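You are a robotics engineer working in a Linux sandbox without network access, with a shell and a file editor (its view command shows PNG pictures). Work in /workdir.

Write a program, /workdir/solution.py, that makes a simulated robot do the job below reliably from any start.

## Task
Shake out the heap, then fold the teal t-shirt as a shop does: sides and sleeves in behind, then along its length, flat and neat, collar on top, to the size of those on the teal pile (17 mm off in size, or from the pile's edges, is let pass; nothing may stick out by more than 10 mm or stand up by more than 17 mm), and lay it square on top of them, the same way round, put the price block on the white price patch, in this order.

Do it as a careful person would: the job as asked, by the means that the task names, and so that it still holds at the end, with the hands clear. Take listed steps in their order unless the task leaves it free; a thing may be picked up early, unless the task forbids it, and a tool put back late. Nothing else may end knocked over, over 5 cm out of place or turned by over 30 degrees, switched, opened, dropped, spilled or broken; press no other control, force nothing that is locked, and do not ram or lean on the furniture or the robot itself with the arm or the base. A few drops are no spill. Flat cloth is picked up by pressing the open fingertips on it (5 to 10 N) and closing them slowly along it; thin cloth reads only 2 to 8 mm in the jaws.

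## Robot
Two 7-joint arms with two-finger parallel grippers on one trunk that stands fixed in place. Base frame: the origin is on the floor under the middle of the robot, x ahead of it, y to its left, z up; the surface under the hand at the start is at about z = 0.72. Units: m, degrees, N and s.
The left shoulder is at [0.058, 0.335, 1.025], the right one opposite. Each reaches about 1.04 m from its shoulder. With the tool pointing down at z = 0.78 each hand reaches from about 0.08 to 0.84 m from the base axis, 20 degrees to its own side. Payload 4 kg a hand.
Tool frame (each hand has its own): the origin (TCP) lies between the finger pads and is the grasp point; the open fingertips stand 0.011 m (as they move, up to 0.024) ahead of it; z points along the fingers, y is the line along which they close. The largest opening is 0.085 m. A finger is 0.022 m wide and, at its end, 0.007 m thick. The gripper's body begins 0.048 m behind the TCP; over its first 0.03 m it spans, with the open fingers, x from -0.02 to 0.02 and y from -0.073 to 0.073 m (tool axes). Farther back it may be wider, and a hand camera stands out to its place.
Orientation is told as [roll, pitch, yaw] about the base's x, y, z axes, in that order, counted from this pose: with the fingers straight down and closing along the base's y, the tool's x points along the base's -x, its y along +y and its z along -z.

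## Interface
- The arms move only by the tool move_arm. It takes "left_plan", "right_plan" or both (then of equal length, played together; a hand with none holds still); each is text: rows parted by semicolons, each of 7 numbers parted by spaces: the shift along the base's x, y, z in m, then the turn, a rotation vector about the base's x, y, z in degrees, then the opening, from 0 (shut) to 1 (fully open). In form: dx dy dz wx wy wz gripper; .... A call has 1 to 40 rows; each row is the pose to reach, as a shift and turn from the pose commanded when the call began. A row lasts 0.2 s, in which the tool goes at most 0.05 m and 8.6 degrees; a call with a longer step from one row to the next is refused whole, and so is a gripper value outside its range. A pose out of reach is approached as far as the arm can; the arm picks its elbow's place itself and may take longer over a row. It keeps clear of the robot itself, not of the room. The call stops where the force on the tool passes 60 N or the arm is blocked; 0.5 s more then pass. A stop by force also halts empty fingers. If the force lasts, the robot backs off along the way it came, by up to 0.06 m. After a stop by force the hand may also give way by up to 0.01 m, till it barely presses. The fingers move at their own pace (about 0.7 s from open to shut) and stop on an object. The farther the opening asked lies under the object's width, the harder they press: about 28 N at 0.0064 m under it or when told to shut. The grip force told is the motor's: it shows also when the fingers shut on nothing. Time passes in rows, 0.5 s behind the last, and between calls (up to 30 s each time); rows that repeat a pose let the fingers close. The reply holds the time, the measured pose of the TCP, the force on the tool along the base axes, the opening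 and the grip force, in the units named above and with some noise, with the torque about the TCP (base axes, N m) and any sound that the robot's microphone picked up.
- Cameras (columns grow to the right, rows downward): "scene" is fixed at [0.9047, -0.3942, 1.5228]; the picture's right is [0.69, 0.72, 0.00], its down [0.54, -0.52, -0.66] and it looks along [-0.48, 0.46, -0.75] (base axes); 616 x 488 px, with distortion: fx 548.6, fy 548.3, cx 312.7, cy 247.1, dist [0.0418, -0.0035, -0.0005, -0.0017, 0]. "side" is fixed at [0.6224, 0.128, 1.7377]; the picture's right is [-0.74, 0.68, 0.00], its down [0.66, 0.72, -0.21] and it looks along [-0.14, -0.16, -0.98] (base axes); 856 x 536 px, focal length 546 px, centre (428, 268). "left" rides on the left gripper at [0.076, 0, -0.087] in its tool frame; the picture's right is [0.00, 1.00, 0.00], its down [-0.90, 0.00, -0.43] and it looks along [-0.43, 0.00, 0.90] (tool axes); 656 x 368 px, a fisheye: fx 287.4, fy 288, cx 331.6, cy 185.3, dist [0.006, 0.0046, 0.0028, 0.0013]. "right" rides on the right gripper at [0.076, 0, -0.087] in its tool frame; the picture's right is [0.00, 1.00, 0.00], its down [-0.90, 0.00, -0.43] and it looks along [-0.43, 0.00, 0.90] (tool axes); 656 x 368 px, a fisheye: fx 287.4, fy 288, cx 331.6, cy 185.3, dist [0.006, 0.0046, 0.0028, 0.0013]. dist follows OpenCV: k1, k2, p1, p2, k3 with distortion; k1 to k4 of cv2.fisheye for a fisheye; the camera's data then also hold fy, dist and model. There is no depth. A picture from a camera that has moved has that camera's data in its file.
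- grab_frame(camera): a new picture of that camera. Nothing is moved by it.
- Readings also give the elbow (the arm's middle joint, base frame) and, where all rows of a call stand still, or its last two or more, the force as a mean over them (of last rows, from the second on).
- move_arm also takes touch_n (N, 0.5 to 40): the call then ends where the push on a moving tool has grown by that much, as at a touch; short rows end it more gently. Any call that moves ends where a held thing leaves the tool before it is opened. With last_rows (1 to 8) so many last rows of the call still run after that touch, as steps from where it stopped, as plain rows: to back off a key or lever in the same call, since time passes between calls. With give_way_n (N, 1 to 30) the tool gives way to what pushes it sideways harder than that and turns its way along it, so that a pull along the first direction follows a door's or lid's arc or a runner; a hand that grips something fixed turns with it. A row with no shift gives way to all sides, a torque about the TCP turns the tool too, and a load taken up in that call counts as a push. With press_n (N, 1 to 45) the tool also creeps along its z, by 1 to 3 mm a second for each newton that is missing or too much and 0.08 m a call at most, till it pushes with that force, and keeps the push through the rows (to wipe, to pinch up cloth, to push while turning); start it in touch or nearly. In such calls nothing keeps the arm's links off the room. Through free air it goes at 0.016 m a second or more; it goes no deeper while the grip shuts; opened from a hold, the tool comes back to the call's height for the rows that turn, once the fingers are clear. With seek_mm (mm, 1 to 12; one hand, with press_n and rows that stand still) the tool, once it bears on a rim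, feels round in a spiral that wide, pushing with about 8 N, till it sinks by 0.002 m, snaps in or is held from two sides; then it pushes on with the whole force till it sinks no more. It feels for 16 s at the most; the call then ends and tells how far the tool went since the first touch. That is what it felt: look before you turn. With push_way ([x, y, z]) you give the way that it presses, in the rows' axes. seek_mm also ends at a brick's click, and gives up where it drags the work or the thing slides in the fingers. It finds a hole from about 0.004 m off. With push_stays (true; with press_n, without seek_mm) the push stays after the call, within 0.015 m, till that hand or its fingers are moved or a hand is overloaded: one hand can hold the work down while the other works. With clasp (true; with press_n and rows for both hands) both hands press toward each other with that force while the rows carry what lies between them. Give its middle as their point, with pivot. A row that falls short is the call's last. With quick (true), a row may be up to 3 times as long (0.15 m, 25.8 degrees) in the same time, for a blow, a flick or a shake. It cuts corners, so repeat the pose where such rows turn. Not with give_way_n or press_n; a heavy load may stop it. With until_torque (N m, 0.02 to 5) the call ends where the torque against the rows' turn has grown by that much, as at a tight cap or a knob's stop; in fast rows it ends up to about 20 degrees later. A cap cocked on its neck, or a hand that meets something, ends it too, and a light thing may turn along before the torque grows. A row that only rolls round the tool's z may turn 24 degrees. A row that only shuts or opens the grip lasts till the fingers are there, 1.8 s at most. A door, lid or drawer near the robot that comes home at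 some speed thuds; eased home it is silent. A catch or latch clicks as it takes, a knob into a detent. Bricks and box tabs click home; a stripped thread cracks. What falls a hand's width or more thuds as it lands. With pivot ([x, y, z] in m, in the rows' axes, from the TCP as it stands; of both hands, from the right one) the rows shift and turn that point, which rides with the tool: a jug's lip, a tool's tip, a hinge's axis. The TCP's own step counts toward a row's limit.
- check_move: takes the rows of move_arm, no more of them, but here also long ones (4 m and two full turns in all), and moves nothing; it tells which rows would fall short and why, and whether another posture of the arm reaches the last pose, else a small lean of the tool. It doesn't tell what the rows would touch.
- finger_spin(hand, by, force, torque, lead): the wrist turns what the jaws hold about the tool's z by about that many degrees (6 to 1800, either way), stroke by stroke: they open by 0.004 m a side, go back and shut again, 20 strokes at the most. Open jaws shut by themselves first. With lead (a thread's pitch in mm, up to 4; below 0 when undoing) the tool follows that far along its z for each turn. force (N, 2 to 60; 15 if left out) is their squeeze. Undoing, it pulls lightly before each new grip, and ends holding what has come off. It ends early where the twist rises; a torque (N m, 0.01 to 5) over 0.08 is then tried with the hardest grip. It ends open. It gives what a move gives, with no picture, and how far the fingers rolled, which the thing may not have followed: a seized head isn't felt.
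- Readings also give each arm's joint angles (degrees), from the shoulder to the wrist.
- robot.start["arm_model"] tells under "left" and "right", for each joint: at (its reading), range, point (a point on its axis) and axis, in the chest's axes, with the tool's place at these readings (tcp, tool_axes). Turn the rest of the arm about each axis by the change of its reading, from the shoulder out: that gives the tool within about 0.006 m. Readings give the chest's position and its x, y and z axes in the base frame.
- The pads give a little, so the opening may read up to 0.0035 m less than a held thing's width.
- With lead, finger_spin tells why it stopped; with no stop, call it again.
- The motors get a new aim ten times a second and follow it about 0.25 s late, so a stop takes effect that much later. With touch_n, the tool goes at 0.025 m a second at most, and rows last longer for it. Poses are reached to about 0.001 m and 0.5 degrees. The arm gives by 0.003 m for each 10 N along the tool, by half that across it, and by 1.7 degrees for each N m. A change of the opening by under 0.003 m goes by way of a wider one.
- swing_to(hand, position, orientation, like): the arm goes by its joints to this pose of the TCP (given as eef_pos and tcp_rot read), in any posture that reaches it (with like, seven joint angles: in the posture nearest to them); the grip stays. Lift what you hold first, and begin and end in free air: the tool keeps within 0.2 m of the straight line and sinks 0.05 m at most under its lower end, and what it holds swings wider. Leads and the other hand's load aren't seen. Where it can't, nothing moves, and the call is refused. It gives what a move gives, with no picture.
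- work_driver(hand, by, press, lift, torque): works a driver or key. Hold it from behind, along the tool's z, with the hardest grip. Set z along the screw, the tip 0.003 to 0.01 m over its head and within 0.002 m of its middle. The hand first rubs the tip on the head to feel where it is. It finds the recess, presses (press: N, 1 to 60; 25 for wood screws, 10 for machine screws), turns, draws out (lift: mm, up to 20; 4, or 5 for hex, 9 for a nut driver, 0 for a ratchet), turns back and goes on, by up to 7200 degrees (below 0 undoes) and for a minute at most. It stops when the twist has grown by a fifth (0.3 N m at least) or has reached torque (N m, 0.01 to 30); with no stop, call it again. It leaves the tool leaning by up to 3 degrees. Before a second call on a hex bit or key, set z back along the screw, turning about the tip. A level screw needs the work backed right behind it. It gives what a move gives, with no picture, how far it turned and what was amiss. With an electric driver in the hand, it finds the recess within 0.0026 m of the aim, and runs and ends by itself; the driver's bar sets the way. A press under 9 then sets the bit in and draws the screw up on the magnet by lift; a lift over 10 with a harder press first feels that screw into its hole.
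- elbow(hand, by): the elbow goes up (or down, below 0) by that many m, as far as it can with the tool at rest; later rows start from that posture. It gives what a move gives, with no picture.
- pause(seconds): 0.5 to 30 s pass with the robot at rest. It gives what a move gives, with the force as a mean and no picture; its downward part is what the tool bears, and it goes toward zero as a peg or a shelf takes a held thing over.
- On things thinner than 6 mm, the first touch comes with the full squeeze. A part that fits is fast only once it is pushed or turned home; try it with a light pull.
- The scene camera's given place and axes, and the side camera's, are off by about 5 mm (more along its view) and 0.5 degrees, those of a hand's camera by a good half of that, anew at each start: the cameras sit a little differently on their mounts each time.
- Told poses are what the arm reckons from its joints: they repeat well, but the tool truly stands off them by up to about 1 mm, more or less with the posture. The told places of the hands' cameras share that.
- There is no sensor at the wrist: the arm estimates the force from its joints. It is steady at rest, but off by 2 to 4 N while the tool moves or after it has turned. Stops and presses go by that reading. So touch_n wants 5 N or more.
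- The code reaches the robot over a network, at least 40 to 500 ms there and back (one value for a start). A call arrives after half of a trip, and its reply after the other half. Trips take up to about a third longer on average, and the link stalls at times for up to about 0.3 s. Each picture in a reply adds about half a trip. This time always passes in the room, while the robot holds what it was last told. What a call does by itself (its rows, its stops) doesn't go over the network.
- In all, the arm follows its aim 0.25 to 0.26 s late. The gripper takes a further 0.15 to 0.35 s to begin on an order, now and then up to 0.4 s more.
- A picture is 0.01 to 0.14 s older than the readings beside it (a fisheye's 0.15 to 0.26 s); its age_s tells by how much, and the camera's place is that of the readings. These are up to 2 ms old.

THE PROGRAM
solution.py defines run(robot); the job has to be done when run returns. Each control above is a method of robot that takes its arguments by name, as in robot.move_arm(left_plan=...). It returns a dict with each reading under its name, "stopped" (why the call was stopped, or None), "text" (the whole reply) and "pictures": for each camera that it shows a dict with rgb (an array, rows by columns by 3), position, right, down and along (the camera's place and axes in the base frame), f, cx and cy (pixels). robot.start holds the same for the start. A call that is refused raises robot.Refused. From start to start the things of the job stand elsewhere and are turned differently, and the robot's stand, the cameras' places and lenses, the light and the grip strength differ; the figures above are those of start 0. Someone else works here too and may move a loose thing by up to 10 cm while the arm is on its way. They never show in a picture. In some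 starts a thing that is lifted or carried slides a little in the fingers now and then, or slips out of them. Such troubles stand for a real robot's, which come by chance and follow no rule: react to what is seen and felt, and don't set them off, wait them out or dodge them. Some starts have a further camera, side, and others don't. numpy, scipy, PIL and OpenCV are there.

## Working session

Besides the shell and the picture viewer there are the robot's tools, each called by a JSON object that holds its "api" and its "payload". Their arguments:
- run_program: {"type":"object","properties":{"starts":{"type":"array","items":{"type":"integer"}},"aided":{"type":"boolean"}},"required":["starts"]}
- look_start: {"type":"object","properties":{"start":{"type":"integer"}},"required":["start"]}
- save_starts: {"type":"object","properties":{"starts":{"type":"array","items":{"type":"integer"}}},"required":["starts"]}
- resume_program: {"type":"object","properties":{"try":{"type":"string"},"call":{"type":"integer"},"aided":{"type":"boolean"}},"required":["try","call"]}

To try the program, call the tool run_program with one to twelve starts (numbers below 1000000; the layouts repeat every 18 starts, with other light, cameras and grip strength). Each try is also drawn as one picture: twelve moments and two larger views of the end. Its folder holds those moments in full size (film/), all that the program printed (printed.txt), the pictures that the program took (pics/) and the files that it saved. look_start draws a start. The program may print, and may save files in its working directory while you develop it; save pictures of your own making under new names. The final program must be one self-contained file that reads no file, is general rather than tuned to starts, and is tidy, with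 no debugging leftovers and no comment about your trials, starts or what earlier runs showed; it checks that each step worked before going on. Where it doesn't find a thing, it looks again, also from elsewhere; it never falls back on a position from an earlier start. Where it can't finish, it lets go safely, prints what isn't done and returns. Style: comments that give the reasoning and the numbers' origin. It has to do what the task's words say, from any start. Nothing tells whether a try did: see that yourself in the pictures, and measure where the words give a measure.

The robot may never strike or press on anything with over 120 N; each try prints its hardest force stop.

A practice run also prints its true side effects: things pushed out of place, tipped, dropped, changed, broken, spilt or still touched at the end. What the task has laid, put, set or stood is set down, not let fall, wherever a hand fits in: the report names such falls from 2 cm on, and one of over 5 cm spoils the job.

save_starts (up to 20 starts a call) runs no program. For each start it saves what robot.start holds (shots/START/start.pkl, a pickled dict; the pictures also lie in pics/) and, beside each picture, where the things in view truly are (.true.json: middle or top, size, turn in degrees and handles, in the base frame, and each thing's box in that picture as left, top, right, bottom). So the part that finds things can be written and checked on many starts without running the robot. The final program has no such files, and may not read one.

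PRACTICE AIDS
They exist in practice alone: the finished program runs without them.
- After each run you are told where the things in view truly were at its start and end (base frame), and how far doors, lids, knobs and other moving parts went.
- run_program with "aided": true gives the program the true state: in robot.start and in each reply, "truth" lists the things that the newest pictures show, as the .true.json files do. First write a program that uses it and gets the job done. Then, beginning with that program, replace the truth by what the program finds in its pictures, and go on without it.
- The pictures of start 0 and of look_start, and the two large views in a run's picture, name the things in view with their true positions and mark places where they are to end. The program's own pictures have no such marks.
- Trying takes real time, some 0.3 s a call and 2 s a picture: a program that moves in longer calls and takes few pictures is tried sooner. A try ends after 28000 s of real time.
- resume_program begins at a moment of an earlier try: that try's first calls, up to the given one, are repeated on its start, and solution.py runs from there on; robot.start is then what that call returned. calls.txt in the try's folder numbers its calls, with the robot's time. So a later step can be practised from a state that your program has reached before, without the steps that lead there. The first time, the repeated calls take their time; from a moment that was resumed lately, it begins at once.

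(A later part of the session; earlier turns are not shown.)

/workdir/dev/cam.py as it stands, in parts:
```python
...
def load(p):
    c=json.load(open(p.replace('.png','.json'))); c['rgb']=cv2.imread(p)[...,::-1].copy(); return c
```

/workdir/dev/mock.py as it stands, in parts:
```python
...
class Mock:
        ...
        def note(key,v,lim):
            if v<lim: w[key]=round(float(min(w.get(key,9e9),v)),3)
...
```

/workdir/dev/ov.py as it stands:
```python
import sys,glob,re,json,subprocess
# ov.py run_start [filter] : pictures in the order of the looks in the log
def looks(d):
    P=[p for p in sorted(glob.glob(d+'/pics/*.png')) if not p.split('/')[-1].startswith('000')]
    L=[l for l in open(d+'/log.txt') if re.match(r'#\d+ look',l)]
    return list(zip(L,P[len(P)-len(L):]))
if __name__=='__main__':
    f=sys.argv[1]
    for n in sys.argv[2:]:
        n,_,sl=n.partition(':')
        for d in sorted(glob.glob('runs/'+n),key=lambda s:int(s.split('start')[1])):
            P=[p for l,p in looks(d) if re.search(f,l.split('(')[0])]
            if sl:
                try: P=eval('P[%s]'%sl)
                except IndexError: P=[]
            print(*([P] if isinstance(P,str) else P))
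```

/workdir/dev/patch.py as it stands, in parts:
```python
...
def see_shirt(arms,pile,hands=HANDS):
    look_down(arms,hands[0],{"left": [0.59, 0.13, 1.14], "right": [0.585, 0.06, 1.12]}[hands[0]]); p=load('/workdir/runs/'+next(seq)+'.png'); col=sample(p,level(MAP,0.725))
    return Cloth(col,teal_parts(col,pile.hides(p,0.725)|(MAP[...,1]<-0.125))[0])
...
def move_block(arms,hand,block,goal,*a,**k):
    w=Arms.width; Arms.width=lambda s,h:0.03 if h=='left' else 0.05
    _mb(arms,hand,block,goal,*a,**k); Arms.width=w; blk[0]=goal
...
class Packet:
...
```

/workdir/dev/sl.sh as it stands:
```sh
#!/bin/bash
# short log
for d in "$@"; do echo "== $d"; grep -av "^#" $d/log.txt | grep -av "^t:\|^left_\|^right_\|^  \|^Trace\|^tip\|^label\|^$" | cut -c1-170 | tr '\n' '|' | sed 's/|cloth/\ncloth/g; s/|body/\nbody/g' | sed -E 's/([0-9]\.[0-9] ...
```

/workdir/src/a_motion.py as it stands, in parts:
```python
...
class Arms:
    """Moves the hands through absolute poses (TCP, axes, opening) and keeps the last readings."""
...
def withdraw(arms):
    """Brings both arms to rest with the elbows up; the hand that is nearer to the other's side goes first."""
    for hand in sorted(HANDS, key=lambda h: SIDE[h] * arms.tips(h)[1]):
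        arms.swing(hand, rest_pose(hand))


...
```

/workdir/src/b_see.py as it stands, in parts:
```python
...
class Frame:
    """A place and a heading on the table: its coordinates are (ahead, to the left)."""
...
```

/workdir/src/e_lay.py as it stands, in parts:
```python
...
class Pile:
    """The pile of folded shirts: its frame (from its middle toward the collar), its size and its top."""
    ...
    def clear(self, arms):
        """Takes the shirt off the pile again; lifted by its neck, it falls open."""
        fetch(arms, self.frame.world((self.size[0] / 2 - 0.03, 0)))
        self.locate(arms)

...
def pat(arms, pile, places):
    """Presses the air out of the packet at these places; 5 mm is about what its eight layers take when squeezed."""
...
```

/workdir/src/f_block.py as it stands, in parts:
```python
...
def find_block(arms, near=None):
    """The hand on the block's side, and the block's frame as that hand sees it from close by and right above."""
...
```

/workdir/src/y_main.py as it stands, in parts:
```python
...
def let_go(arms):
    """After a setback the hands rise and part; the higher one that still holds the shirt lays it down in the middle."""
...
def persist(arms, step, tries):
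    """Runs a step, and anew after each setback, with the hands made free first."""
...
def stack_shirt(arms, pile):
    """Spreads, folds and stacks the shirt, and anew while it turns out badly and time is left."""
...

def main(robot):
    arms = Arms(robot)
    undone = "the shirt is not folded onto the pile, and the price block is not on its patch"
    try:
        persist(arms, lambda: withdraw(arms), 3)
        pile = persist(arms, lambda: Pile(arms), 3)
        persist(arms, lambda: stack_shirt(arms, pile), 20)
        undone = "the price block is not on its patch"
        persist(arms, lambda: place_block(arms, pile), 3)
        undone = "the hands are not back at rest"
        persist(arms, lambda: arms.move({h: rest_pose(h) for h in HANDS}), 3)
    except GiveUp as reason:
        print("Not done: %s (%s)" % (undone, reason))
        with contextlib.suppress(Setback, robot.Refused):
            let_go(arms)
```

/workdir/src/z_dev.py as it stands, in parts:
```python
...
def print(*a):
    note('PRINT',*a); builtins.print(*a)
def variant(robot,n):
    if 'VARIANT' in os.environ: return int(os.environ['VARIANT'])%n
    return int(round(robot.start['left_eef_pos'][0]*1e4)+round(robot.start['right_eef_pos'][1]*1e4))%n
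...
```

View /workdir/pics/m.png

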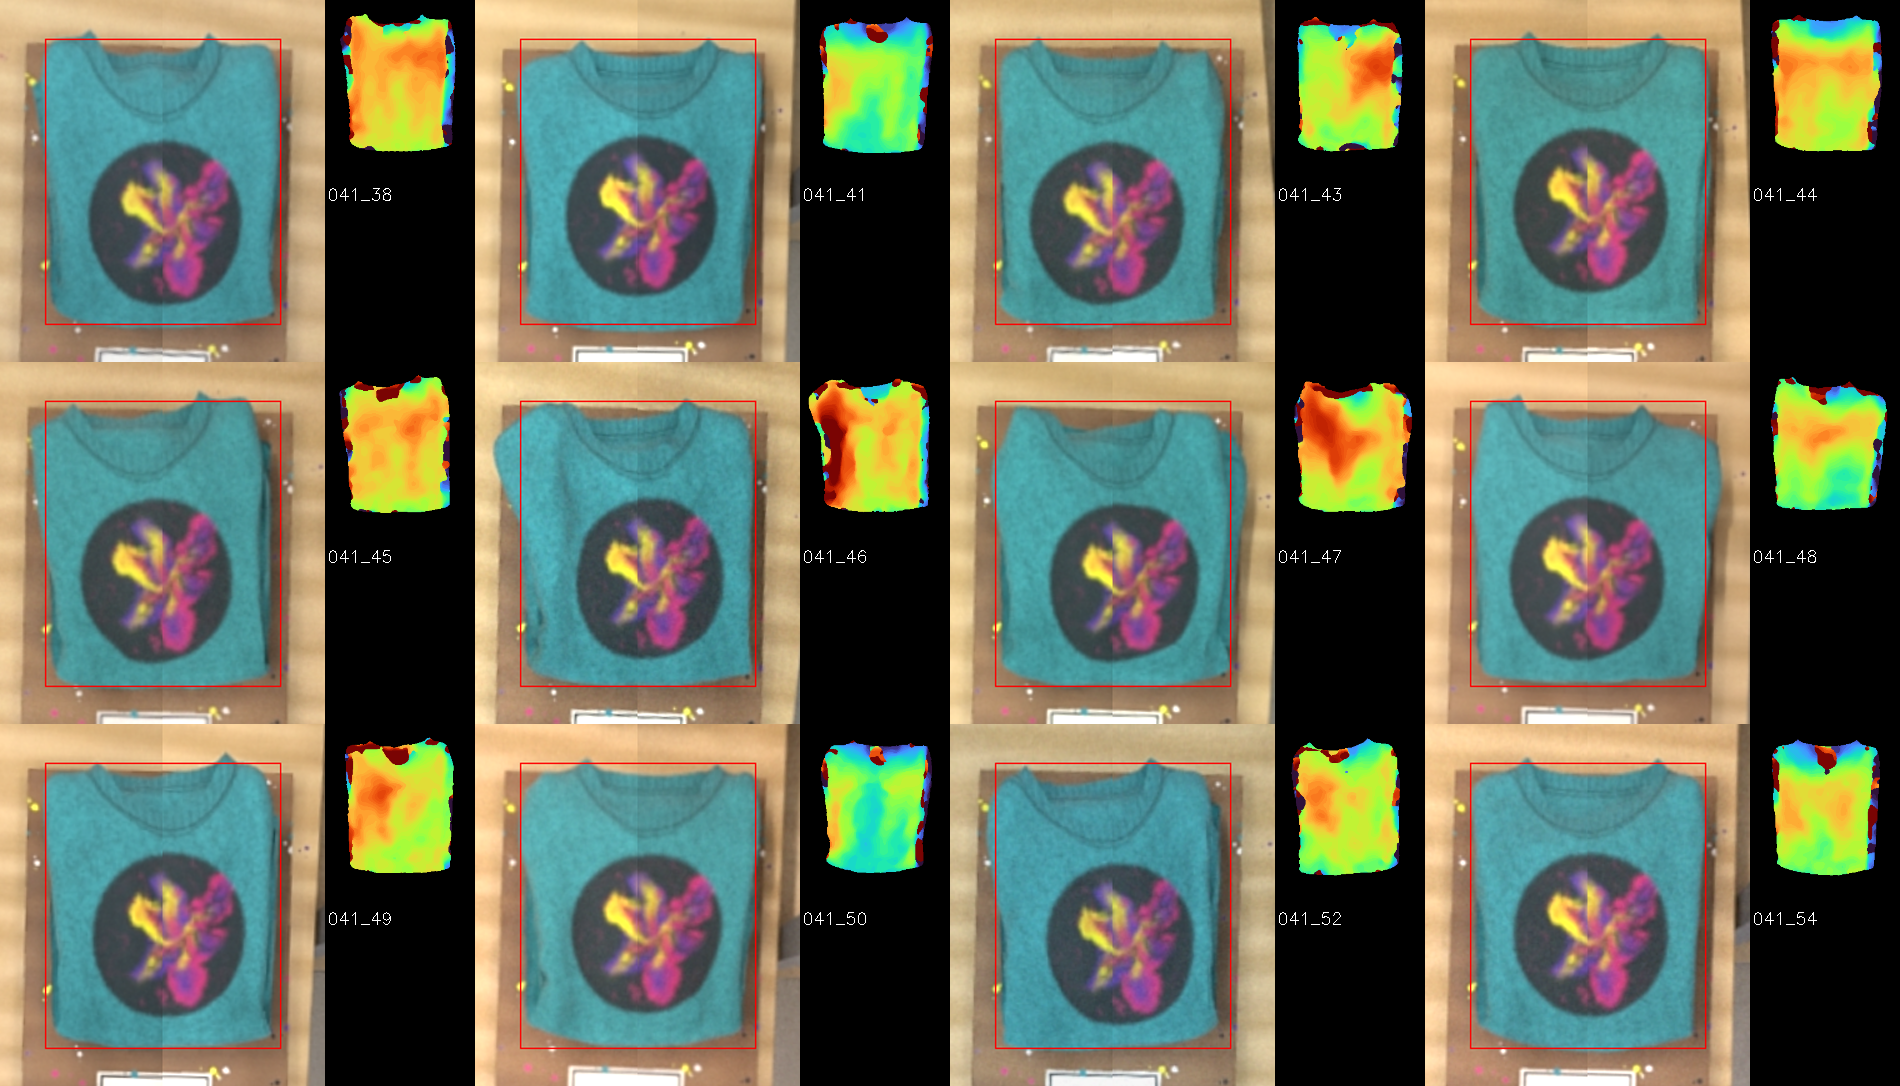

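```bash
cd /workdir; python3 - <<'E'
import json,glob
f=glob.glob('shots/0/pics/*side.true.json')+glob.glob('shots/*/pics/*scene.true.json')
for o in json.load(open(f[0])) if isinstance(json.load(open(f[0])),list) else json.load(open(f[0]))['things']:
    if 'shirt' in o['name'] or 'price' in o['name']: print(json.dumps(o)[:1500]); print()
E
cat dev/hf.py; cat dev/exp.sh; ls dev; grep -a "look" runs/040_start40/log.txt | tail -2 | cut -c1-600
```

```text
{"name": "teal t-shirt", "centre": [0.745, 0.146, 0.752], "corners": [[0.793, 0.028, 0.728], [0.843, 0.102, 0.722], [0.675, 0.245, 0.724], [0.644, 0.197, 0.723]], "top_z": 0.831, "own_corners": [[0.666, 0.141, 0.721], [0.738, 0.151, 0.721], [0.794, 0.048, 0.721], [0.69, 0.223, 0.721]], "lies_open": 0.2, "neck": [0.829, 0.124, 0.725], "box": [317, 391, 450, 491]}

{"name": "price block", "centre": [0.563, 0.337, 0.735], "size": [0.05, 0.03, 0.03], "yaw": -105.0, "tilt": 0, "foot_top_z": [0.72, 0.75], "box": [516, 433, 547, 469]}

{"name": "white price patch", "top": [0.568, -0.25, 0.729], "size": [0.09, 0.07], "yaw": -90.0}

{"name": "folded teal t-shirt", "centre": [0.751, -0.254, 0.76], "size": [0.189, 0.229, 0.021], "yaw": -89.0, "tilt": 0, "foot_top_z": [0.75, 0.771], "box": [167, 209, 306, 345]}

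{"name": "folded teal t-shirt", "centre": [0.749, -0.251, 0.739], "size": [0.189, 0.229, 0.021], "yaw": -92.0, "tilt": 0, "foot_top_z": [0.727, 0.751], "box": [230, 212, 313, 345]}

import sys,glob,re; sys.path.insert(0,'/workdir/dev')
import numpy as np
from ov import looks
exec(open('/workdir/src/a_motion.py').read()+open('/workdir/src/b_see.py').read())
for d in sorted(glob.glob('runs/'+sys.argv[1]+'*'),key=lambda s:int(s.split('start')[1])):
    log=open(d+'/log.txt').read()
    L=[l for l,p in looks(d) if "'neck'" in l]; T=lambda l: eval(l[l.index('('):])
    S=[l for l in L if 'see_strip' in l]; F=[l for l in L if 'finish' in l]
    if not F: continue
    m=re.findall(r'pile \[ *([-\d.]+) +([-\d.]+) *\] ([-\d.]+)',log)[-1]; fr=Frame((float(m[0]),float(m[1])),float(m[2]))
    m=re.findall(r'fold \[ *([-\d.]+) +([-\d.]+) *\] ([-\d.]+)',log)[-1]; ff=Frame((float(m[0]),float(m[1])),float(m[2]))
    mm=lambda a:(np.array(a)*1000).round().astype(int).tolist()
    s=T(S[-1]); print(d[5:],'strip own',mm(ff.local(np.array(s[0])[:,:2])),'neck',mm(ff.local(s[2][:2])))
    for f in (F[0],F[-1]):
        f=T(f); print('     own',mm(fr.local(np.array(f[0])[:,:2])),'neck',mm(fr.local(f[2][:2])),'corners',sorted(mm(fr.local(np.array(f[10])[:,:2]))),'top',f[4],'c',mm(fr.local(f[8][:2])),f[8][2])
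#!/bin/bash
# exp.sh file : solution.py with this main instead of y_main
cd /workdir; cat src/[a-x]_*.py $1 src/z_dev.py > solution.py
base.py
cam.py
cmp.py
cv.sh
e1.py
e2.py
e3.py
e4.py
e5.py
e6.py
ed.py
exp.sh
final.sh
hf.py
jt.py
kin.py
lays.py
lg.sh
mock.py
mont.py
ov.py
patch.py
pk.py
pm.py
pv.py
sel.py
sl.sh
st.py
stg.py
sv.py
t28.py
tfit.py
tv.py
var.sh
vis.py
x1.py
x_tuck.py
zoom.py
#54 look right finish/stereo_pair ([[0.837, -0.186, 0.777], [0.846, -0.261, 0.776], [0.8, -0.166, 0.785], [0.796, -0.247, 0.779]], 'neck', [0.874, -0.21, 0.772], 'top', 0.799, 'open', 0.3, 'centre', [0.756, -0.227, 0.781], 'corners', [[0.667, -0.324, 0.786], [0.877, -0.302, 0.772], [0.856, -0.132, 0.779], [0.643, -0.154, 0.782]])
#57 look right finish/stereo_pair ([[0.837, -0.186, 0.777], [0.846, -0.261, 0.776], [0.8, -0.166, 0.785], [0.796, -0.247, 0.779]], 'neck', [0.874, -0.21, 0.772], 'top', 0.799, 'open', 0.3, 'centre', [0.756, -0.227, 0.781], 'corners', [[0.667, -0.324, 0.786], [0.877, -0.302, 0.772], [0.856, -0.132, 0.779], [0.643, -0.154, 0.782]])
```

```bash
cd /workdir; python3 - <<'E'
s=open('src/y_main.py').read()
s=s[:s.index('def main(robot)')]
s+='''
def meas(arms,pile): return Packet(arms,pile)
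def main(robot):
    global LAST_REDO, TIME_LIMIT
    LAST_REDO, TIME_LIMIT = 0, 520
    arms = Arms(robot)
    v=variant(robot,3); note('variant',v)
    try:
        persist(arms, lambda: withdraw(arms), 3)
        pile = persist(arms, lambda: Pile(arms), 3)
        if v==0: move_block(arms,*find_block(arms),Frame((0.66,0.36),60))
        if v==1: move_block(arms,*find_block(arms),Frame((0.55,0.27),120))
        persist(arms, lambda: stack_shirt(arms, pile), 20)
        pat(arms,pile,[(x,y*s) for s in (1,-1) for y in (0.07,0.035) for x in (0.07,0.04,0.01,-0.02,-0.05)]); meas(arms,pile)
        persist(arms, lambda: pile.clear(arms), 2)
        c=see_shirt(arms,pile); note('after clear',c and c.area, meas(arms,pile).present)
    except GiveUp as reason:
        print("Not done: (%s)" % reason)
        with contextlib.suppress(Setback, robot.Refused):
            let_go(arms)
'''
open('dev/x_clear.py','w').write(s)
E
dev/exp.sh dev/x_clear.py; for v in 0 1; do VARIANT=$v timeout 280 python3 dev/mock.py 3 /workdir/dev/patch.py | cut -c1-200 | tail -22; done; PILE=0.78,-0.258,-4 VARIANT=2 python3 dev/mock.py 3 /workdir/dev/patch.py | cut -c1-200 | tail -6
```

```text
call 106 ['pinch_across:983', 'pinch:247'] rows 16 {'arms': 0.032} {'left': [-2, 67, -15, 53, -15, 58, -87], 'right': [20, 73, -15, 38, -3, 57, 71]}
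call 107 ['stack_shirt:1250', 'fold_onto_pile:995'] rows 16 {'arms': 0.019} {'left': [-9, 51, -30, 61, -10, 18, -68], 'right': [30, 58, 8, 40, 2, 24, 70]}
call 108 ['stack_shirt:1250', 'fold_onto_pile:1005'] rows 11 {'arms': 0.029, 'post': 0.025} {'left': [17, 65, -36, 51, -7, -3, -65], 'right': [-31, 49, -43, 89, 11, -13, 108]}
call 109 ['stack_shirt:1250', 'fold_onto_pile:1007'] rows 13 {'post': 0.026} {'left': [18, 68, -36, 88, -7, -25, -80], 'right': [-32, 53, -33, 121, 8, -27, 108]}
call 120 ['finish:1103', 'nudge:1083'] rows 40 {'post': 0.022} {'right': [23, 75, 35, 39, 5, 60, -11]}
call 121 ['finish:1103', 'nudge:1083'] rows 8 {'post': 0.026} {'right': [21, 70, 35, 38, 5, 64, -7]}
call 106 ['pinch_across:983', 'pinch:247'] rows 16 {'arms': 0.032} {'left': [-2, 67, -15, 53, -15, 58, -87], 'right': [20, 73, -15, 38, -3, 57, 71]}
call 107 ['stack_shirt:1250', 'fold_onto_pile:995'] rows 16 {'arms': 0.019} {'left': [-9, 51, -29, 61, -10, 18, -68], 'right': [30, 58, 8, 40, 2, 24, 70]}
call 108 ['stack_shirt:1250', 'fold_onto_pile:1005'] rows 11 {'arms': 0.029, 'post': 0.025} {'left': [17, 65, -36, 51, -7, -3, -65], 'right': [-31, 49, -43, 89, 11, -13, 108]}
call 109 ['stack_shirt:1250', 'fold_onto_pile:1007'] rows 13 {'post': 0.026} {'left': [18, 68, -36, 88, -7, -25, -80], 'right': [-32, 53, -33, 121, 8, -27, 108]}
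call 120 ['finish:1103', 'nudge:1083'] rows 40 {'post': 0.022} {'right': [23, 75, 35, 39, 5, 60, -11]}
call 121 ['finish:1103', 'nudge:1083'] rows 8 {'post': 0.026} {'right': [21, 70, 35, 38, 5, 64, -7]}
call 108 ['finish:1103', 'nudge:1083'] rows 40 {'post': 0.013} {'right': [22, 77, 36, 34, 5, 61, -15]}
call 109 ['finish:1103', 'nudge:1083'] rows 7 {'post': 0.016} {'right': [20, 71, 36, 36, 6, 63, -11]}
call 118 ['finish:1104', 'pat:1092'] rows 30 {'post': 0.026} {'right': [21, 66, 17, 36, 2, 59, -19]}
call 126 ['main:1274', 'pat:1092'] rows 40 {'post': 0.025} {'right': [8, 67, 11, 41, 2, 59, -8]}
call 127 ['main:1274', 'pat:1092'] rows 40 {'post': 0.027} {'right': [13, 59, 13, 47, 2, 61, -11]}
call 135 ['clear:933', 'fetch:736'] rows 8 {'right jump': -21.669} {'left': [1, 11, 2, 99, -1, 46, 2], 'right': [6, 68, 4, 35, -2, 57, -5]}Traceback (most recent call last):
  File "/workdir/dev/mock.py", line 57, in <module>
    g.get('main',g['run'])(m); builtins.print('mock ok, t',m.t,'calls',m.n,*[t for i,t in enumerate(m.trace) if not i or t.split(':')[1]!=m.trace[i-1].split(':')[1]])
    ~~~~~~~~~~~~~~~~~~~~~~^^^
  File "solution.py", line 1276, in main
    c=see_shirt(arms,pile); note('after clear',c and c.area, meas(arms,pile).present)
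  File "<string>", line 7, in see_shirt
StopIteration
Traceback (most recent call last):
  File "/workdir/dev/mock.py", line 57, in <module>
    g.get('main',g['run'])(m); builtins.print('mock ok, t',m.t,'calls',m.n,*[t for i,t in enumerate(m.trace) if not i or t.split(':')[1]!=m.trace[i-1].split(':')[1]])
    ~~~~~~~~~~~~~~~~~~~~~~^^^
  File "solution.py", line 1276, in main
    c=see_shirt(arms,pile); note('after clear',c and c.area, meas(arms,pile).present)
  File "<string>", line 7, in see_shirt
StopIteration
Traceback (most recent call last):
  File "/workdir/dev/mock.py", line 57, in <module>
    g.get('main',g['run'])(m); builtins.print('mock ok, t',m.t,'calls',m.n,*[t for i,t in enumerate(m.trace) if not i or t.split(':')[1]!=m.trace[i-1].split(':')[1]])
    ~~~~~~~~~~~~~~~~~~~~~~^^^
  File "solution.py", line 1276, in main
    c=see_shirt(arms,pile); note('after clear',c and c.area, meas(arms,pile).present)
  File "<string>", line 7, in see_shirt
StopIteration
```

{"api": "run_program", "payload": {"starts": [200,201,202,203,204,205,206,207,208,209,210,212], "aided": true}}

```text
start 200: the program ran to its end; ended at 426 s after 187 calls; force stops 0; side effects: none; picture: runs/042_start200/film.png
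truly, at the start (base frame, m): teal t-shirt middle [0.742, 0.123, 0.755], its own corners (two of the hem, then the upper outer ends) [[0.735, 0.08, 0.721], [0.715, 0.13, 0.722], [0.733, 0.239, 0.721], [0.8, 0.084, 0.721]], the middle of its top edge [0.743, 0.153, 0.777], 18% lying open; price block middle [0.573, 0.375, 0.735], turned -108.0 degrees; white price patch top [0.582, -0.236, 0.729], turned -85.0 degrees; market board middle [0.717, -0.225, 0.724], turned -85.0 degrees; folded teal t-shirt middle [0.765, -0.224, 0.76], turned -84.0 degrees; folded teal t-shirt middle [0.765, -0.218, 0.739], turned -87.0 degrees
truly, at the end (base frame, m): teal t-shirt middle [0.705, 0.075, 0.749], its own corners (two of the hem, then the upper outer ends) [[0.579, 0.088, 0.724], [0.671, 0.039, 0.728], [0.749, 0.12, 0.721], [0.679, 0.12, 0.747]], the middle of its top edge [0.844, 0.125, 0.731], 22% lying open; price block middle [0.55, 0.37, 0.735], turned -90.0 degrees; white price patch top [0.582, -0.236, 0.729], turned -85.0 degrees; folded teal t-shirt middle [0.765, -0.224, 0.76], turned -84.0 degrees; folded teal t-shirt middle [0.765, -0.218, 0.739], turned -87.0 degrees; market board middle [0.717, -0.225, 0.724], turned -85.0 degrees

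start 201: the program ran to its end; ended at 782 s after 322 calls; force stops 0; side effects: none; picture: runs/042_start201/film.png
truly, at the start (base frame, m): teal t-shirt middle [0.745, 0.146, 0.752], its own corners (two of the hem, then the upper outer ends) [[0.666, 0.142, 0.721], [0.738, 0.151, 0.721], [0.794, 0.048, 0.721], [0.69, 0.223, 0.721]], the middle of its top edge [0.829, 0.124, 0.725], 20% lying open; price block middle [0.546, 0.348, 0.735], turned -123.0 degrees; white price patch top [0.595, -0.251, 0.729], turned -90.0 degrees
truly, at the end (base frame, m): teal t-shirt middle [0.688, 0.099, 0.745], its own corners (two of the hem, then the upper outer ends) [[0.609, 0.144, 0.722], [0.606, 0.045, 0.722], [0.715, 0.144, 0.721], [0.675, 0.148, 0.727]], the middle of its top edge [0.867, 0.105, 0.731], 24% lying open; price block middle [0.55, 0.375, 0.735], turned -90.0 degrees; white price patch top [0.595, -0.251, 0.729], turned -90.0 degrees; bottle of white paint middle [0.837, -0.48, 1.179], turned -99.0 degrees; folded teal t-shirt middle [0.778, -0.253, 0.76], turned -89.0 degrees; folded teal t-shirt middle [0.776, -0.25, 0.739], turned -91.0 degrees; market board middle [0.73, -0.251, 0.724], turned -90.0 degrees

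start 202: the program ran to its end; ended at 558 s after 236 calls; force stops 0; side effects: none; picture: runs/042_start202/film.png
truly, at the start (base frame, m): teal t-shirt middle [0.745, 0.146, 0.752], its own corners (two of the hem, then the upper outer ends) [[0.666, 0.142, 0.721], [0.738, 0.151, 0.721], [0.794, 0.048, 0.721], [0.69, 0.223, 0.721]], the middle of its top edge [0.829, 0.124, 0.725], 20% lying open; price block middle [0.578, 0.354, 0.735], turned -88.0 degrees; white price patch top [0.585, -0.243, 0.729], turned -84.0 degrees; market board middle [0.719, -0.228, 0.724], turned -84.0 degrees
truly, at the end (base frame, m): teal t-shirt middle [0.736, 0.132, 0.727], its own corners (two of the hem, then the upper outer ends) [[0.864, 0.119, 0.736], [0.757, 0.406, 0.729], [0.958, 0.139, 0.722], [0.546, -0.053, 0.726]], the middle of its top edge [0.751, -0.026, 0.722], 60% lying open; price block middle [0.608, 0.399, 0.735], turned -89.0 degrees; white price patch top [0.585, -0.243, 0.729], turned -84.0 degrees; folded teal t-shirt middle [0.767, -0.226, 0.76], turned -83.0 degrees; market board middle [0.719, -0.228, 0.724], turned -84.0 degrees; folded teal t-shirt middle [0.767, -0.219, 0.739], turned -85.0 degrees
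Setback: the price block is not in the left hand
Setback: no cloth hangs under the hand
Not done: (the time for trying again is used up)

start 203: the program ran to its end; ended at 377 s after 147 calls; force stops 0; side effects: none; picture: runs/042_start203/film.png
truly, at the start (base frame, m): teal t-shirt middle [0.742, 0.123, 0.755], its own corners (two of the hem, then the upper outer ends) [[0.735, 0.08, 0.721], [0.715, 0.13, 0.722], [0.733, 0.239, 0.721], [0.8, 0.084, 0.721]], the middle of its top edge [0.743, 0.153, 0.777], 18% lying open; price block middle [0.546, 0.362, 0.735], turned -73.0 degrees; white price patch top [0.568, -0.249, 0.729], turned -89.0 degrees; market board middle [0.703, -0.247, 0.724], turned -89.0 degrees; folded teal t-shirt middle [0.751, -0.249, 0.76], turned -88.0 degrees; folded teal t-shirt middle [0.75, -0.245, 0.739], turned -90.0 degrees
truly, at the end (base frame, m): teal t-shirt middle [0.689, 0.098, 0.747], its own corners (two of the hem, then the upper outer ends) [[0.636, 0.161, 0.726], [0.612, 0.064, 0.722], [0.717, 0.119, 0.733], [0.655, 0.166, 0.721]], the middle of its top edge [0.855, 0.117, 0.744], 23% lying open; price block middle [0.546, 0.362, 0.735], turned -73.0 degrees; white price patch top [0.568, -0.249, 0.729], turned -89.0 degrees; folded teal t-shirt middle [0.751, -0.249, 0.76], turned -88.0 degrees; folded teal t-shirt middle [0.75, -0.245, 0.739], turned -90.0 degrees; market board middle [0.703, -0.247, 0.724], turned -89.0 degrees

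start 204: the program ran to its end; ended at 525 s after 194 calls; force stops 0; side effects: none; picture: runs/042_start204/film.png
truly, at the start (base frame, m): teal t-shirt middle [0.742, 0.15, 0.755], its own corners (two of the hem, then the upper outer ends) [[0.749, 0.194, 0.721], [0.769, 0.144, 0.722], [0.752, 0.034, 0.721], [0.684, 0.19, 0.721]], the middle of its top edge [0.741, 0.121, 0.777], 18% lying open; price block middle [0.571, 0.396, 0.735], turned -76.0 degrees; white price patch top [0.586, -0.215, 0.729], turned -97.0 degrees; market board middle [0.72, -0.23, 0.724], turned -97.0 degrees
truly, at the end (base frame, m): teal t-shirt middle [0.692, 0.1, 0.743], its own corners (two of the hem, then the upper outer ends) [[0.624, 0.15, 0.722], [0.621, 0.012, 0.722], [0.69, 0.081, 0.724], [0.751, 0.142, 0.721]], the middle of its top edge [0.86, 0.089, 0.732], 24% lying open; price block middle [0.55, 0.375, 0.735], turned -90.0 degrees; white price patch top [0.586, -0.215, 0.729], turned -97.0 degrees; folded teal t-shirt middle [0.767, -0.239, 0.76], turned -95.0 degrees; folded teal t-shirt middle [0.765, -0.24, 0.739], turned -98.0 degrees; market board middle [0.72, -0.23, 0.724], turned -97.0 degrees
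Setback: the left hand holds nothing
Setback: the right hand holds nothing

start 205: the program ran to its end; ended at 419 s after 181 calls; force stops 0; side effects: none; picture: runs/042_start205/film.png
truly, at the start (base frame, m): teal t-shirt middle [0.742, 0.124, 0.755], its own corners (two of the hem, then the upper outer ends) [[0.735, 0.08, 0.721], [0.715, 0.13, 0.722], [0.732, 0.24, 0.721], [0.8, 0.084, 0.721]], the middle of its top edge [0.743, 0.153, 0.777], 18% lying open; price block middle [0.576, 0.358, 0.735], turned -62.0 degrees; white price patch top [0.571, -0.224, 0.729], turned -95.0 degrees
truly, at the end (base frame, m): teal t-shirt middle [0.683, 0.095, 0.749], its own corners (two of the hem, then the upper outer ends) [[0.607, 0.121, 0.722], [0.613, 0.03, 0.721], [0.723, 0.081, 0.721], [0.649, 0.118, 0.743]], the middle of its top edge [0.826, 0.133, 0.731], 23% lying open; price block middle [0.549, 0.377, 0.735], turned -90.0 degrees; white price patch top [0.571, -0.224, 0.729], turned -95.0 degrees; folded teal t-shirt middle [0.753, -0.243, 0.76], turned -94.0 degrees; folded teal t-shirt middle [0.751, -0.244, 0.739], turned -97.0 degrees; market board middle [0.705, -0.236, 0.724], turned -95.0 degrees

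start 206: the program ran to its end; ended at 402 s after 172 calls; force stops 0; side effects: none; picture: runs/042_start206/film.png
truly, at the start (base frame, m): teal t-shirt middle [0.742, 0.15, 0.755], its own corners (two of the hem, then the upper outer ends) [[0.749, 0.194, 0.721], [0.769, 0.144, 0.722], [0.752, 0.034, 0.721], [0.684, 0.19, 0.721]], the middle of its top edge [0.741, 0.121, 0.777], 18% lying open; price block middle [0.535, 0.356, 0.735], turned -96.0 degrees; white price patch top [0.597, -0.228, 0.729], turned -94.0 degrees
truly, at the end (base frame, m): teal t-shirt middle [0.697, 0.088, 0.743], its own corners (two of the hem, then the upper outer ends) [[0.605, 0.139, 0.727], [0.632, 0.063, 0.722], [0.724, 0.081, 0.721], [0.663, 0.177, 0.727]], the middle of its top edge [0.818, 0.128, 0.732], 25% lying open; price block middle [0.535, 0.356, 0.735], turned -96.0 degrees; white price patch top [0.597, -0.228, 0.729], turned -94.0 degrees; folded teal t-shirt middle [0.78, -0.243, 0.76], turned -92.0 degrees; folded teal t-shirt middle [0.778, -0.242, 0.739], turned -95.0 degrees; market board middle [0.732, -0.237, 0.724], turned -94.0 degrees

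start 207: the program ran to its end; ended at 457 s after 196 calls; force stops 0; side effects: none; picture: runs/042_start207/film.png
truly, at the start (base frame, m): teal t-shirt middle [0.742, 0.15, 0.755], its own corners (two of the hem, then the upper outer ends) [[0.749, 0.193, 0.721], [0.769, 0.143, 0.722], [0.752, 0.034, 0.721], [0.684, 0.189, 0.721]], the middle of its top edge [0.741, 0.12, 0.777], 18% lying open; price block middle [0.534, 0.374, 0.735], turned -94.0 degrees; white price patch top [0.569, -0.227, 0.729], turned -91.0 degrees; market board middle [0.704, -0.23, 0.724], turned -91.0 degrees; folded teal t-shirt middle [0.752, -0.234, 0.76], turned -90.0 degrees; folded teal t-shirt middle [0.75, -0.232, 0.739], turned -93.0 degrees
truly, at the end (base frame, m): teal t-shirt middle [0.696, 0.077, 0.746], its own corners (two of the hem, then the upper outer ends) [[0.604, 0.129, 0.721], [0.644, 0.018, 0.721], [0.679, 0.12, 0.727], [0.634, 0.117, 0.758]], the middle of its top edge [0.869, 0.118, 0.733], 22% lying open; price block middle [0.55, 0.37, 0.735], turned -90.0 degrees; white price patch top [0.569, -0.227, 0.729], turned -91.0 degrees; folded teal t-shirt middle [0.752, -0.234, 0.76], turned -90.0 degrees; folded teal t-shirt middle [0.75, -0.232, 0.739], turned -93.0 degrees; market board middle [0.704, -0.23, 0.724], turned -91.0 degrees

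start 208: the program ran to its end; ended at 458 s after 180 calls; force stops 0; side effects: none; picture: runs/042_start208/film.png
truly, at the start (base frame, m): teal t-shirt middle [0.742, 0.123, 0.755], its own corners (two of the hem, then the upper outer ends) [[0.735, 0.08, 0.721], [0.715, 0.13, 0.722], [0.733, 0.239, 0.721], [0.8, 0.084, 0.721]], the middle of its top edge [0.743, 0.153, 0.777], 18% lying open; price block middle [0.579, 0.379, 0.735], turned -62.0 degrees; white price patch top [0.598, -0.244, 0.729], turned -85.0 degrees
truly, at the end (base frame, m): teal t-shirt middle [0.689, 0.091, 0.744], its own corners (two of the hem, then the upper outer ends) [[0.603, 0.132, 0.721], [0.63, -0.004, 0.722], [0.73, 0.113, 0.721], [0.645, 0.161, 0.727]], the middle of its top edge [0.829, 0.123, 0.738], 25% lying open; price block middle [0.549, 0.371, 0.735], turned -90.0 degrees; white price patch top [0.598, -0.244, 0.729], turned -85.0 degrees; folded teal t-shirt middle [0.78, -0.231, 0.76], turned -84.0 degrees; folded teal t-shirt middle [0.78, -0.224, 0.739], turned -86.0 degrees; market board middle [0.732, -0.232, 0.724], turned -85.0 degrees

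start 209: the program ran to its end; ended at 360 s after 149 calls; force stops 0; side effects: none; picture: runs/042_start209/film.png
truly, at the start (base frame, m): teal t-shirt middle [0.742, 0.15, 0.755], its own corners (two of the hem, then the upper outer ends) [[0.749, 0.194, 0.721], [0.769, 0.144, 0.722], [0.752, 0.034, 0.721], [0.684, 0.19, 0.721]], the middle of its top edge [0.741, 0.121, 0.777], 18% lying open; price block middle [0.58, 0.37, 0.735], turned -100.0 degrees; white price patch top [0.591, -0.242, 0.729], turned -88.0 degrees; market board middle [0.725, -0.238, 0.724], turned -88.0 degrees
truly, at the end (base frame, m): teal t-shirt middle [0.697, 0.092, 0.743], its own corners (two of the hem, then the upper outer ends) [[0.602, 0.13, 0.721], [0.663, 0.023, 0.722], [0.666, 0.123, 0.721], [0.635, 0.156, 0.731]], the middle of its top edge [0.859, 0.118, 0.732], 25% lying open; price block middle [0.58, 0.37, 0.735], turned -100.0 degrees; white price patch top [0.591, -0.242, 0.729], turned -88.0 degrees; bottle of white paint middle [0.837, -0.48, 1.179], turned -99.0 degrees; folded teal t-shirt middle [0.774, -0.239, 0.76], turned -87.0 degrees; folded teal t-shirt middle [0.773, -0.234, 0.739], turned -90.0 degrees; market board middle [0.726, -0.238, 0.724], turned -88.0 degrees; bottle cap middle [0.837, -0.48, 1.256], turned -99.0 degrees; bottle of black paint middle [0.893, -0.558, 1.179], turned -101.0 degrees

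start 210: the program ran to its end; ended at 472 s after 185 calls; force stops 0; side effects: none; picture: runs/042_start210/film.png
truly, at the start (base frame, m): teal t-shirt middle [0.742, 0.123, 0.755], its own corners (two of the hem, then the upper outer ends) [[0.735, 0.08, 0.721], [0.715, 0.13, 0.722], [0.733, 0.239, 0.721], [0.8, 0.084, 0.721]], the middle of its top edge [0.743, 0.153, 0.777], 18% lying open; price block middle [0.568, 0.395, 0.735], turned -64.0 degrees; white price patch top [0.57, -0.237, 0.729], turned -90.0 degrees; market board middle [0.705, -0.235, 0.724], turned -90.0 degrees; folded teal t-shirt middle [0.753, -0.238, 0.76], turned -88.0 degrees; folded teal t-shirt middle [0.752, -0.234, 0.739], turned -91.0 degrees
truly, at the end (base frame, m): teal t-shirt middle [0.693, 0.082, 0.743], its own corners (two of the hem, then the upper outer ends) [[0.593, 0.163, 0.729], [0.653, 0.067, 0.721], [0.689, 0.187, 0.727], [0.641, 0.109, 0.775]], the middle of its top edge [0.869, 0.11, 0.741], 27% lying open; price block middle [0.605, 0.422, 0.735], turned -120.0 degrees; white price patch top [0.571, -0.237, 0.729], turned -90.0 degrees; folded teal t-shirt middle [0.754, -0.238, 0.76], turned -88.0 degrees; folded teal t-shirt middle [0.752, -0.235, 0.739], turned -91.0 degrees; market board middle [0.706, -0.235, 0.724], turned -90.0 degrees
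Setback: the price block is not in the left hand

start 212: the program ran to its end; ended at 469 s after 187 calls; force stops 0; side effects: none; picture: runs/042_start212/film.png
truly, at the start (base frame, m): teal t-shirt middle [0.742, 0.123, 0.755], its own corners (two of the hem, then the upper outer ends) [[0.735, 0.08, 0.721], [0.715, 0.13, 0.722], [0.733, 0.239, 0.721], [0.8, 0.084, 0.721]], the middle of its top edge [0.743, 0.153, 0.777], 18% lying open; price block middle [0.532, 0.344, 0.735], turned -81.0 degrees; white price patch top [0.599, -0.257, 0.729], turned -89.0 degrees; market board middle [0.734, -0.256, 0.724], turned -89.0 degrees; folded teal t-shirt middle [0.781, -0.258, 0.76], turned -88.0 degrees; folded teal t-shirt middle [0.78, -0.254, 0.739], turned -91.0 degrees
truly, at the end (base frame, m): teal t-shirt middle [0.68, 0.084, 0.744], its own corners (two of the hem, then the upper outer ends) [[0.654, 0.105, 0.724], [0.657, 0.077, 0.73], [0.7, 0.129, 0.725], [0.652, 0.104, 0.736]], the middle of its top edge [0.856, 0.122, 0.727], 24% lying open; price block middle [0.55, 0.372, 0.735], turned -90.0 degrees; white price patch top [0.599, -0.257, 0.729], turned -89.0 degrees; folded teal t-shirt middle [0.781, -0.258, 0.76], turned -88.0 degrees; folded teal t-shirt middle [0.78, -0.255, 0.739], turned -91.0 degrees; market board middle [0.734, -0.256, 0.724], turned -89.0 degrees
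```

```bash
cd /workdir; for d in runs/042_*; do echo "$d $(grep -a -E '^variant|after clear|PRINT' $d/log.txt | tr '\n' '|') tops: $(grep -a -E 'look.*(finish|meas)' $d/log.txt | grep -ao "'top', [0-9.]*" | awk 'NR%2{printf "%s ",$2}') park: $(grep -ac park_block $d/log.txt)"; done
```

```text
runs/042_start200 variant 1|after clear 0.030149 False| tops: 0.812 0.806 0.803 0.802 0.804 0.816  park: 9
runs/042_start201 variant 1|after clear 0.023457 False| tops: 0.807 0.803 0.805 0.802 0.804 0.801 0.796  park: 9
runs/042_start202 variant 0|PRINT Setback: the price block is not in the left hand|PRINT Setback: no cloth hangs under the hand|PRINT Not done: (the time for trying again is used up)| tops:  park: 0
runs/042_start203 variant 2|after clear 0.018952 False| tops: 0.809 0.801 0.798 0.803  park: 0
runs/042_start204 variant 1|PRINT Setback: the left hand holds nothing|PRINT Setback: the right hand holds nothing|after clear 0.032423 False| tops: 0.805 0.799 0.803 0.797 0.797  park: 9
runs/042_start205 variant 0|after clear 0.029015 False| tops: 0.81 0.805 0.802 0.802 0.803  park: 9
runs/042_start206 variant 2|after clear 0.035969 False| tops: 0.815 0.806 0.804 0.804 0.804 0.804 0.788  park: 0
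runs/042_start207 variant 0|after clear 0.030898 False| tops: 0.811 0.808 0.805 0.806 0.805 0.807 0.802  park: 9
runs/042_start208 variant 0|after clear 0.03457 False| tops: 0.808 0.804 0.804 0.804 0.796  park: 9
runs/042_start209 variant 2|after clear 0.033964 False| tops: 0.805 0.8 0.8 0.796  park: 0
runs/042_start210 variant 0|PRINT Setback: the price block is not in the left hand|after clear 0.037369 False| tops: 0.813 0.806 0.804 0.804 0.802 0.8  park: 7
runs/042_start212 variant 1|after clear 0.03438 False| tops: 0.805 0.799 0.804 0.801 0.799 0.792  park: 9
```

```bash
cd /workdir; for s in 202 210; do grep -a -E "label|move_block|PRINT" runs/042_start$s/log.txt | sed 's/@.*//; s/| r .*//' | cut -c1-200 | head -24; echo; done; dev/sl.sh runs/042_start{201,202,204} | cut -c1-200 | grep -v "^body"; python3 dev/hf.py 042 | awk 'NR%3!=2' | cut -c1-200 | grep -v strip; python3 dev/pm.py 042:-2
```

```text
label block_in [0.58  0.353] -88
label block_in [0.58  0.352] -90
#21 move_ move_block real 86 t 49.5  | l [0.58, 0.353, 0.775] w60.4 g0 F[-3, 2, 0] 
#22 move_ move_block real 89 t 51.3  | l [0.579, 0.351, 0.75] w60.4 g0 F[2, 0, 0] 
#23 move_ move_block real 92 t 53.1  | l [0.58, 0.352, 0.749] w0.0 g26 F[2, -1, -1] 
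PRINT Setback: the price block is not in the left hand
#24 move_ move_block real 95 t 55.5  | l [0.579, 0.352, 0.87] w60.0 g0 F[1, 0, 0] 
PRINT Setback: no cloth hangs under the hand
PRINT Not done: (the time for trying again is used up)

label block_in [0.57  0.396] -65
label block_in [0.569 0.396] -64
#21 move_ move_block real 75 t 46.4  | l [0.569, 0.395, 0.775] w60.0 g0 F[-1, -5, 3] 
#22 move_ move_block real 78 t 48.1  | l [0.568, 0.396, 0.75] w60.0 g0 F[1, 0, 0] 
#23 move_ move_block real 82 t 49.8  | l [0.568, 0.396, 0.75] w30.0 g21 F[1, 0, 0] 
#24 move_ move_block real 88 t 52.1  | l [0.661, 0.36, 0.759] w30.0 g20 F[3, 0, -1] 
#25 move_ move_block real 92 t 54.1 STOP stopped in row 6 (left hand): the force on the tool changed by as much as was asked; the commanded pose now lies on the row's line, as far along as the tool go
#26 move_ move_block real 96 t 56.3  | l [0.66, 0.36, 0.871] w60.0 g0 F[-1, 2, 0] 
label block_in [0.661 0.36 ] 60
#33 move_ persist/stack_shirt/shake_out/see_shirt/park_block/move_block real 123 t 70.8  | l [0.66, 0.36, 0.775] w60.3 g0 F[-2, 2, 0] 
#34 move_ persist/stack_shirt/shake_out/see_shirt/park_block/move_block real 127 t 72.5  | l [0.661, 0.361, 0.751] w60.3 g0 F[0, 1, 0] 
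#35 move_ persist/stack_shirt/shake_out/see_shirt/park_block/move_block real 129 t 74.0  | l [0.66, 0.36, 0.749] w0.0 g16 F[0, 1, 0] 
PRINT Setback: the price block is not in the left hand
#36 move_ persist/stack_shirt/shake_out/see_shirt/park_block/move_block real 133 t 76.4  | l [0.66, 0.36, 0.87] w60.0 g0 F[1, 0, -1] 

== runs/042_start201
variant 1|pile [ 0.779 -0.252] 1.8 [0.224 0.182]|top 0.770
cloth 29817 0.02|fit [ 0.613 -0.153] 59 0.55 False|corner [0.798 0.025] 0.31 0.35|span 0.477
cloth 110777 0.81|fit [ 0.969 -0.033] 145 0.42 False|corner [0.979 0.158] 0.27 0.35|span 0.481
cloth 84567 0.0|fit [0.634 0.357] -72 0.63 False|corner [0.956 0.15 ] 0.29 0.35|span 0.462
cloth 113212 0.38|fit [0.991 0.04 ] 162 0.9 True|corner [0.978 0.145] 0.3 0.35|span 0.466
cloth 80011 0.0|fit [0.632 0.354] -75 0.8 False|corner [0.947 0.134] 0.26 0.37|span 0.474
cloth 105432 0.0|fit [0.877 0.303] -114 0.44 False|corner [0.978 0.143] 0.28 0.35|span 0.480
cloth 86094 0.0|fit [0.644 0.351] -74 0.99 False|corner [0.961 0.133] 0.28 0.37|span 0.483
cloth 104996 0.0|fit [0.51  0.074] 18 0.99 False|corner [ 0.872 -0.069] 0.27 0.37|span 0.502
cloth 92502 0.18|fit [0.493 0.095] 13 1.0 True
cloth 129737 0.91|open? [0.522 0.117] -1.5 0.439 [0.317 0.312 0.308] [ 0.154 -0.184]
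== runs/042_start202
variant 0|pile [ 0.765 -0.224] 7.7 [0.225 0.183]|top 0.768|PRINT Setback: the price block is not in the left hand
cloth 30030 0.02|fit [ 0.626 -0.15 ] 60 0.52 False|corner [0.802 0.03 ] 0.3 0.35|span 0.471
cloth 107500 0.49|fit [0.873 0.326] -107 0.46 False|corner [0.643 0.16 ] 0.19 0.35|span 0.299
cloth 51814 0.01|fit [ 0.47  -0.105] 39 0.73 False|corner [ 0.829 -0.042] 0.34 0.35|span 0.491
cloth 96017 0.91|fit [0.625 0.338] -63 1.0 True|corner [0.977 0.178] 0.34 0.37|span 0.492
cloth 60951 0.4|fit [ 0.9   -0.163] 125 0.56 False|corner [0.655 0.203] 0.23 0.35|span 0.283
cloth 61098 0.25|fit [0.436 0.106] -1 0.63 False|corner [0.783 0.263] 0.3 0.35|span 0.467
cloth 78428 0.4|fit [ 0.919 -0.133] 126 0.7 False|corner [0.661 0.224] 0.24 0.35|PRINT Setback: no cloth hangs under the hand
cloth 27897 0.09|fit [0.793 0.425] -99 0.68 False|corner [0.641 0.053] 0.31 0.35|span 0.449
cloth 100142 0.0|fit [0.656 0.326] -67 1.0 False|corner [0.999 0.156] 0.34 0.37|span 0.491
cloth 108804 0.0|fit [ 0.661 -0.111] 60 0.38 False|corner [0.992 0.155] 0.28 0.35|span 0.499
cloth 85874 0.0|PRINT Not done: (the time for trying again is used up)|
== runs/042_start204
variant 1|pile [ 0.765 -0.239] -5.2 [0.229 0.185]|top 0.769
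cloth 26284 0.0|fit [ 0.727 -0.183] 79 0.51 False|corner [0.747 0.025] 0.28 0.35|span 0.485
cloth 78555 0.0|fit [0.457 0.116] 10 0.96 False|corner [ 0.792 -0.074] 0.32 0.37|PRINT Setback: the left hand holds nothing
cloth 78022 0.0|fit [0.455 0.125] 7 1.0 False|corner [ 0.782 -0.082] 0.3 0.37|span 0.508
cloth 89438 0.0|fit [0.482 0.119] 5 0.93 True
cloth 134200 0.94|open? [0.525 0.107] -0.3 0.445 [0.317 0.311 0.312] [ 0.167 -0.186]
     own [[69, 50], [66, -60], [24, 62], [31, -41]] neck [107, 19] corners [[-110, 85], [-109, -84], [100, 93], [104, -77]] top 0.802 c [-11, 3] 0.782
     own [[81, 45], [79, -61], [61, 7], [48, -31]] neck [102, 8] corners [[-106, -86], [-102, 88], [71, -97], [107, 89]] top 0.804 c [-5, 0] 0.782
     own [[82, 46], [72, -43], [31, 60], [62, -19]] neck [106, 11] corners [[-110, -90], [-106, 87], [98, -84], [98, 94]] top 0.801 c [-8, 2] 0.782
     own [[70, 36], [72, -59], [45, 26], [42, -36]] neck [112, 9] corners [[-108, -84], [-102, 94], [91, -95], [106, 92]] top 0.803 c [-6, 0] 0.782
     own [[74, 36], [68, -67], [53, 35], [39, -21]] neck [112, 24] corners [[-105, -84], [-101, 90], [89, -86], [108, 97]] top 0.802 c [-6, 5] 0.782
     own [[60, 80], [68, -25], [37, 70], [54, -2]] neck [120, 5] corners [[-101, -83], [-100, 96], [111, 88], [118, -78]] top 0.804 c [-3, 9] 0.782
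     own [[73, 56], [72, -48], [29, 34], [56, -11]] neck [102, 1] corners [[-104, -95], [-99, 83], [103, -82], [103, 85]] top 0.805 c [-7, -3] 0.782
     own [[82, 46], [67, -36], [62, 14], [43, -30]] neck [102, 17] corners [[-109, 84], [-102, -85], [90, 98], [91, -88]] top 0.804 c [-7, -3] 0.782
     own [[77, 43], [57, -12], [36, 68], [55, -28]] neck [108, 6] corners [[-101, -83], [-100, 91], [102, 100], [104, -80]] top 0.8 c [-6, 5] 0.783
     own [[75, 60], [70, -46], [37, 56], [34, -30]] neck [103, 5] corners [[-109, -80], [-102, 83], [97, -82], [109, 69]] top 0.804 c [-9, 0] 0.783
     own [[79, 47], [64, -37], [49, 36], [51, -36]] neck [105, 1] corners [[-110, -84], [-108, 78], [93, -96], [98, 90]] top 0.801 c [-9, -5] 0.782
042_start200 ends [-123.  116.] edges [[90, -88], [92, -88], [100, -92], [101, -92], [99, -81]] W 195 print [-24.  -2.] top ['0.816']
042_start201 ends [-112.  117.] edges [[89, -91], [88, -90], [96, -95], [99, -93], [95, -82]] W 197 print [-22.   3.] top ['0.796']
042_start203 ends [-115.  117.] edges [[87, -90], [89, -91], [99, -90], [99, -92], [97, -89]] W 192 print [-21.  -9.] top ['0.803']
042_start204 ends [-120.  119.] edges [[91, -92], [89, -94], [89, -99], [93, -99], [95, -98]] W 197 print [-18.   2.] top ['0.797']
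042_start205 ends [-117.  113.] edges [[88, -87], [91, -88], [98, -91], [97, -93], [95, -88]] W 196 print [-23.   7.] top ['0.803']
042_start206 ends [-114.  121.] edges [[96, -81], [94, -83], [103, -86], [106, -84], [97, -79]] W 192 print [ -9. -16.] top ['0.788']
042_start207 ends [-114.  118.] edges [[91, -90], [93, -90], [100, -92], [101, -90], [97, -83]] W 194 print [-15. -11.] top ['0.802']
042_start208 ends [-115.  118.] edges [[89, -88], [91, -91], [94, -96], [97, -97], [98, -91]] W 196 print [-20.   2.] top ['0.796']
042_start209 ends [-114.  117.] edges [[86, -88], [85, -91], [96, -92], [100, -92], [99, -87]] W 194 print [-17. -13.] top ['0.796']
042_start210 ends [-116.  117.] edges [[83, -86], [83, -92], [89, -96], [91, -94], [85, -89]] W 187 print [-18. -16.] top ['0.8']
042_start212 ends [-123.  117.] edges [[84, -87], [87, -89], [95, -94], [97, -95], [97, -92]] W 192 print [-30.  -6.] top ['0.792']
```

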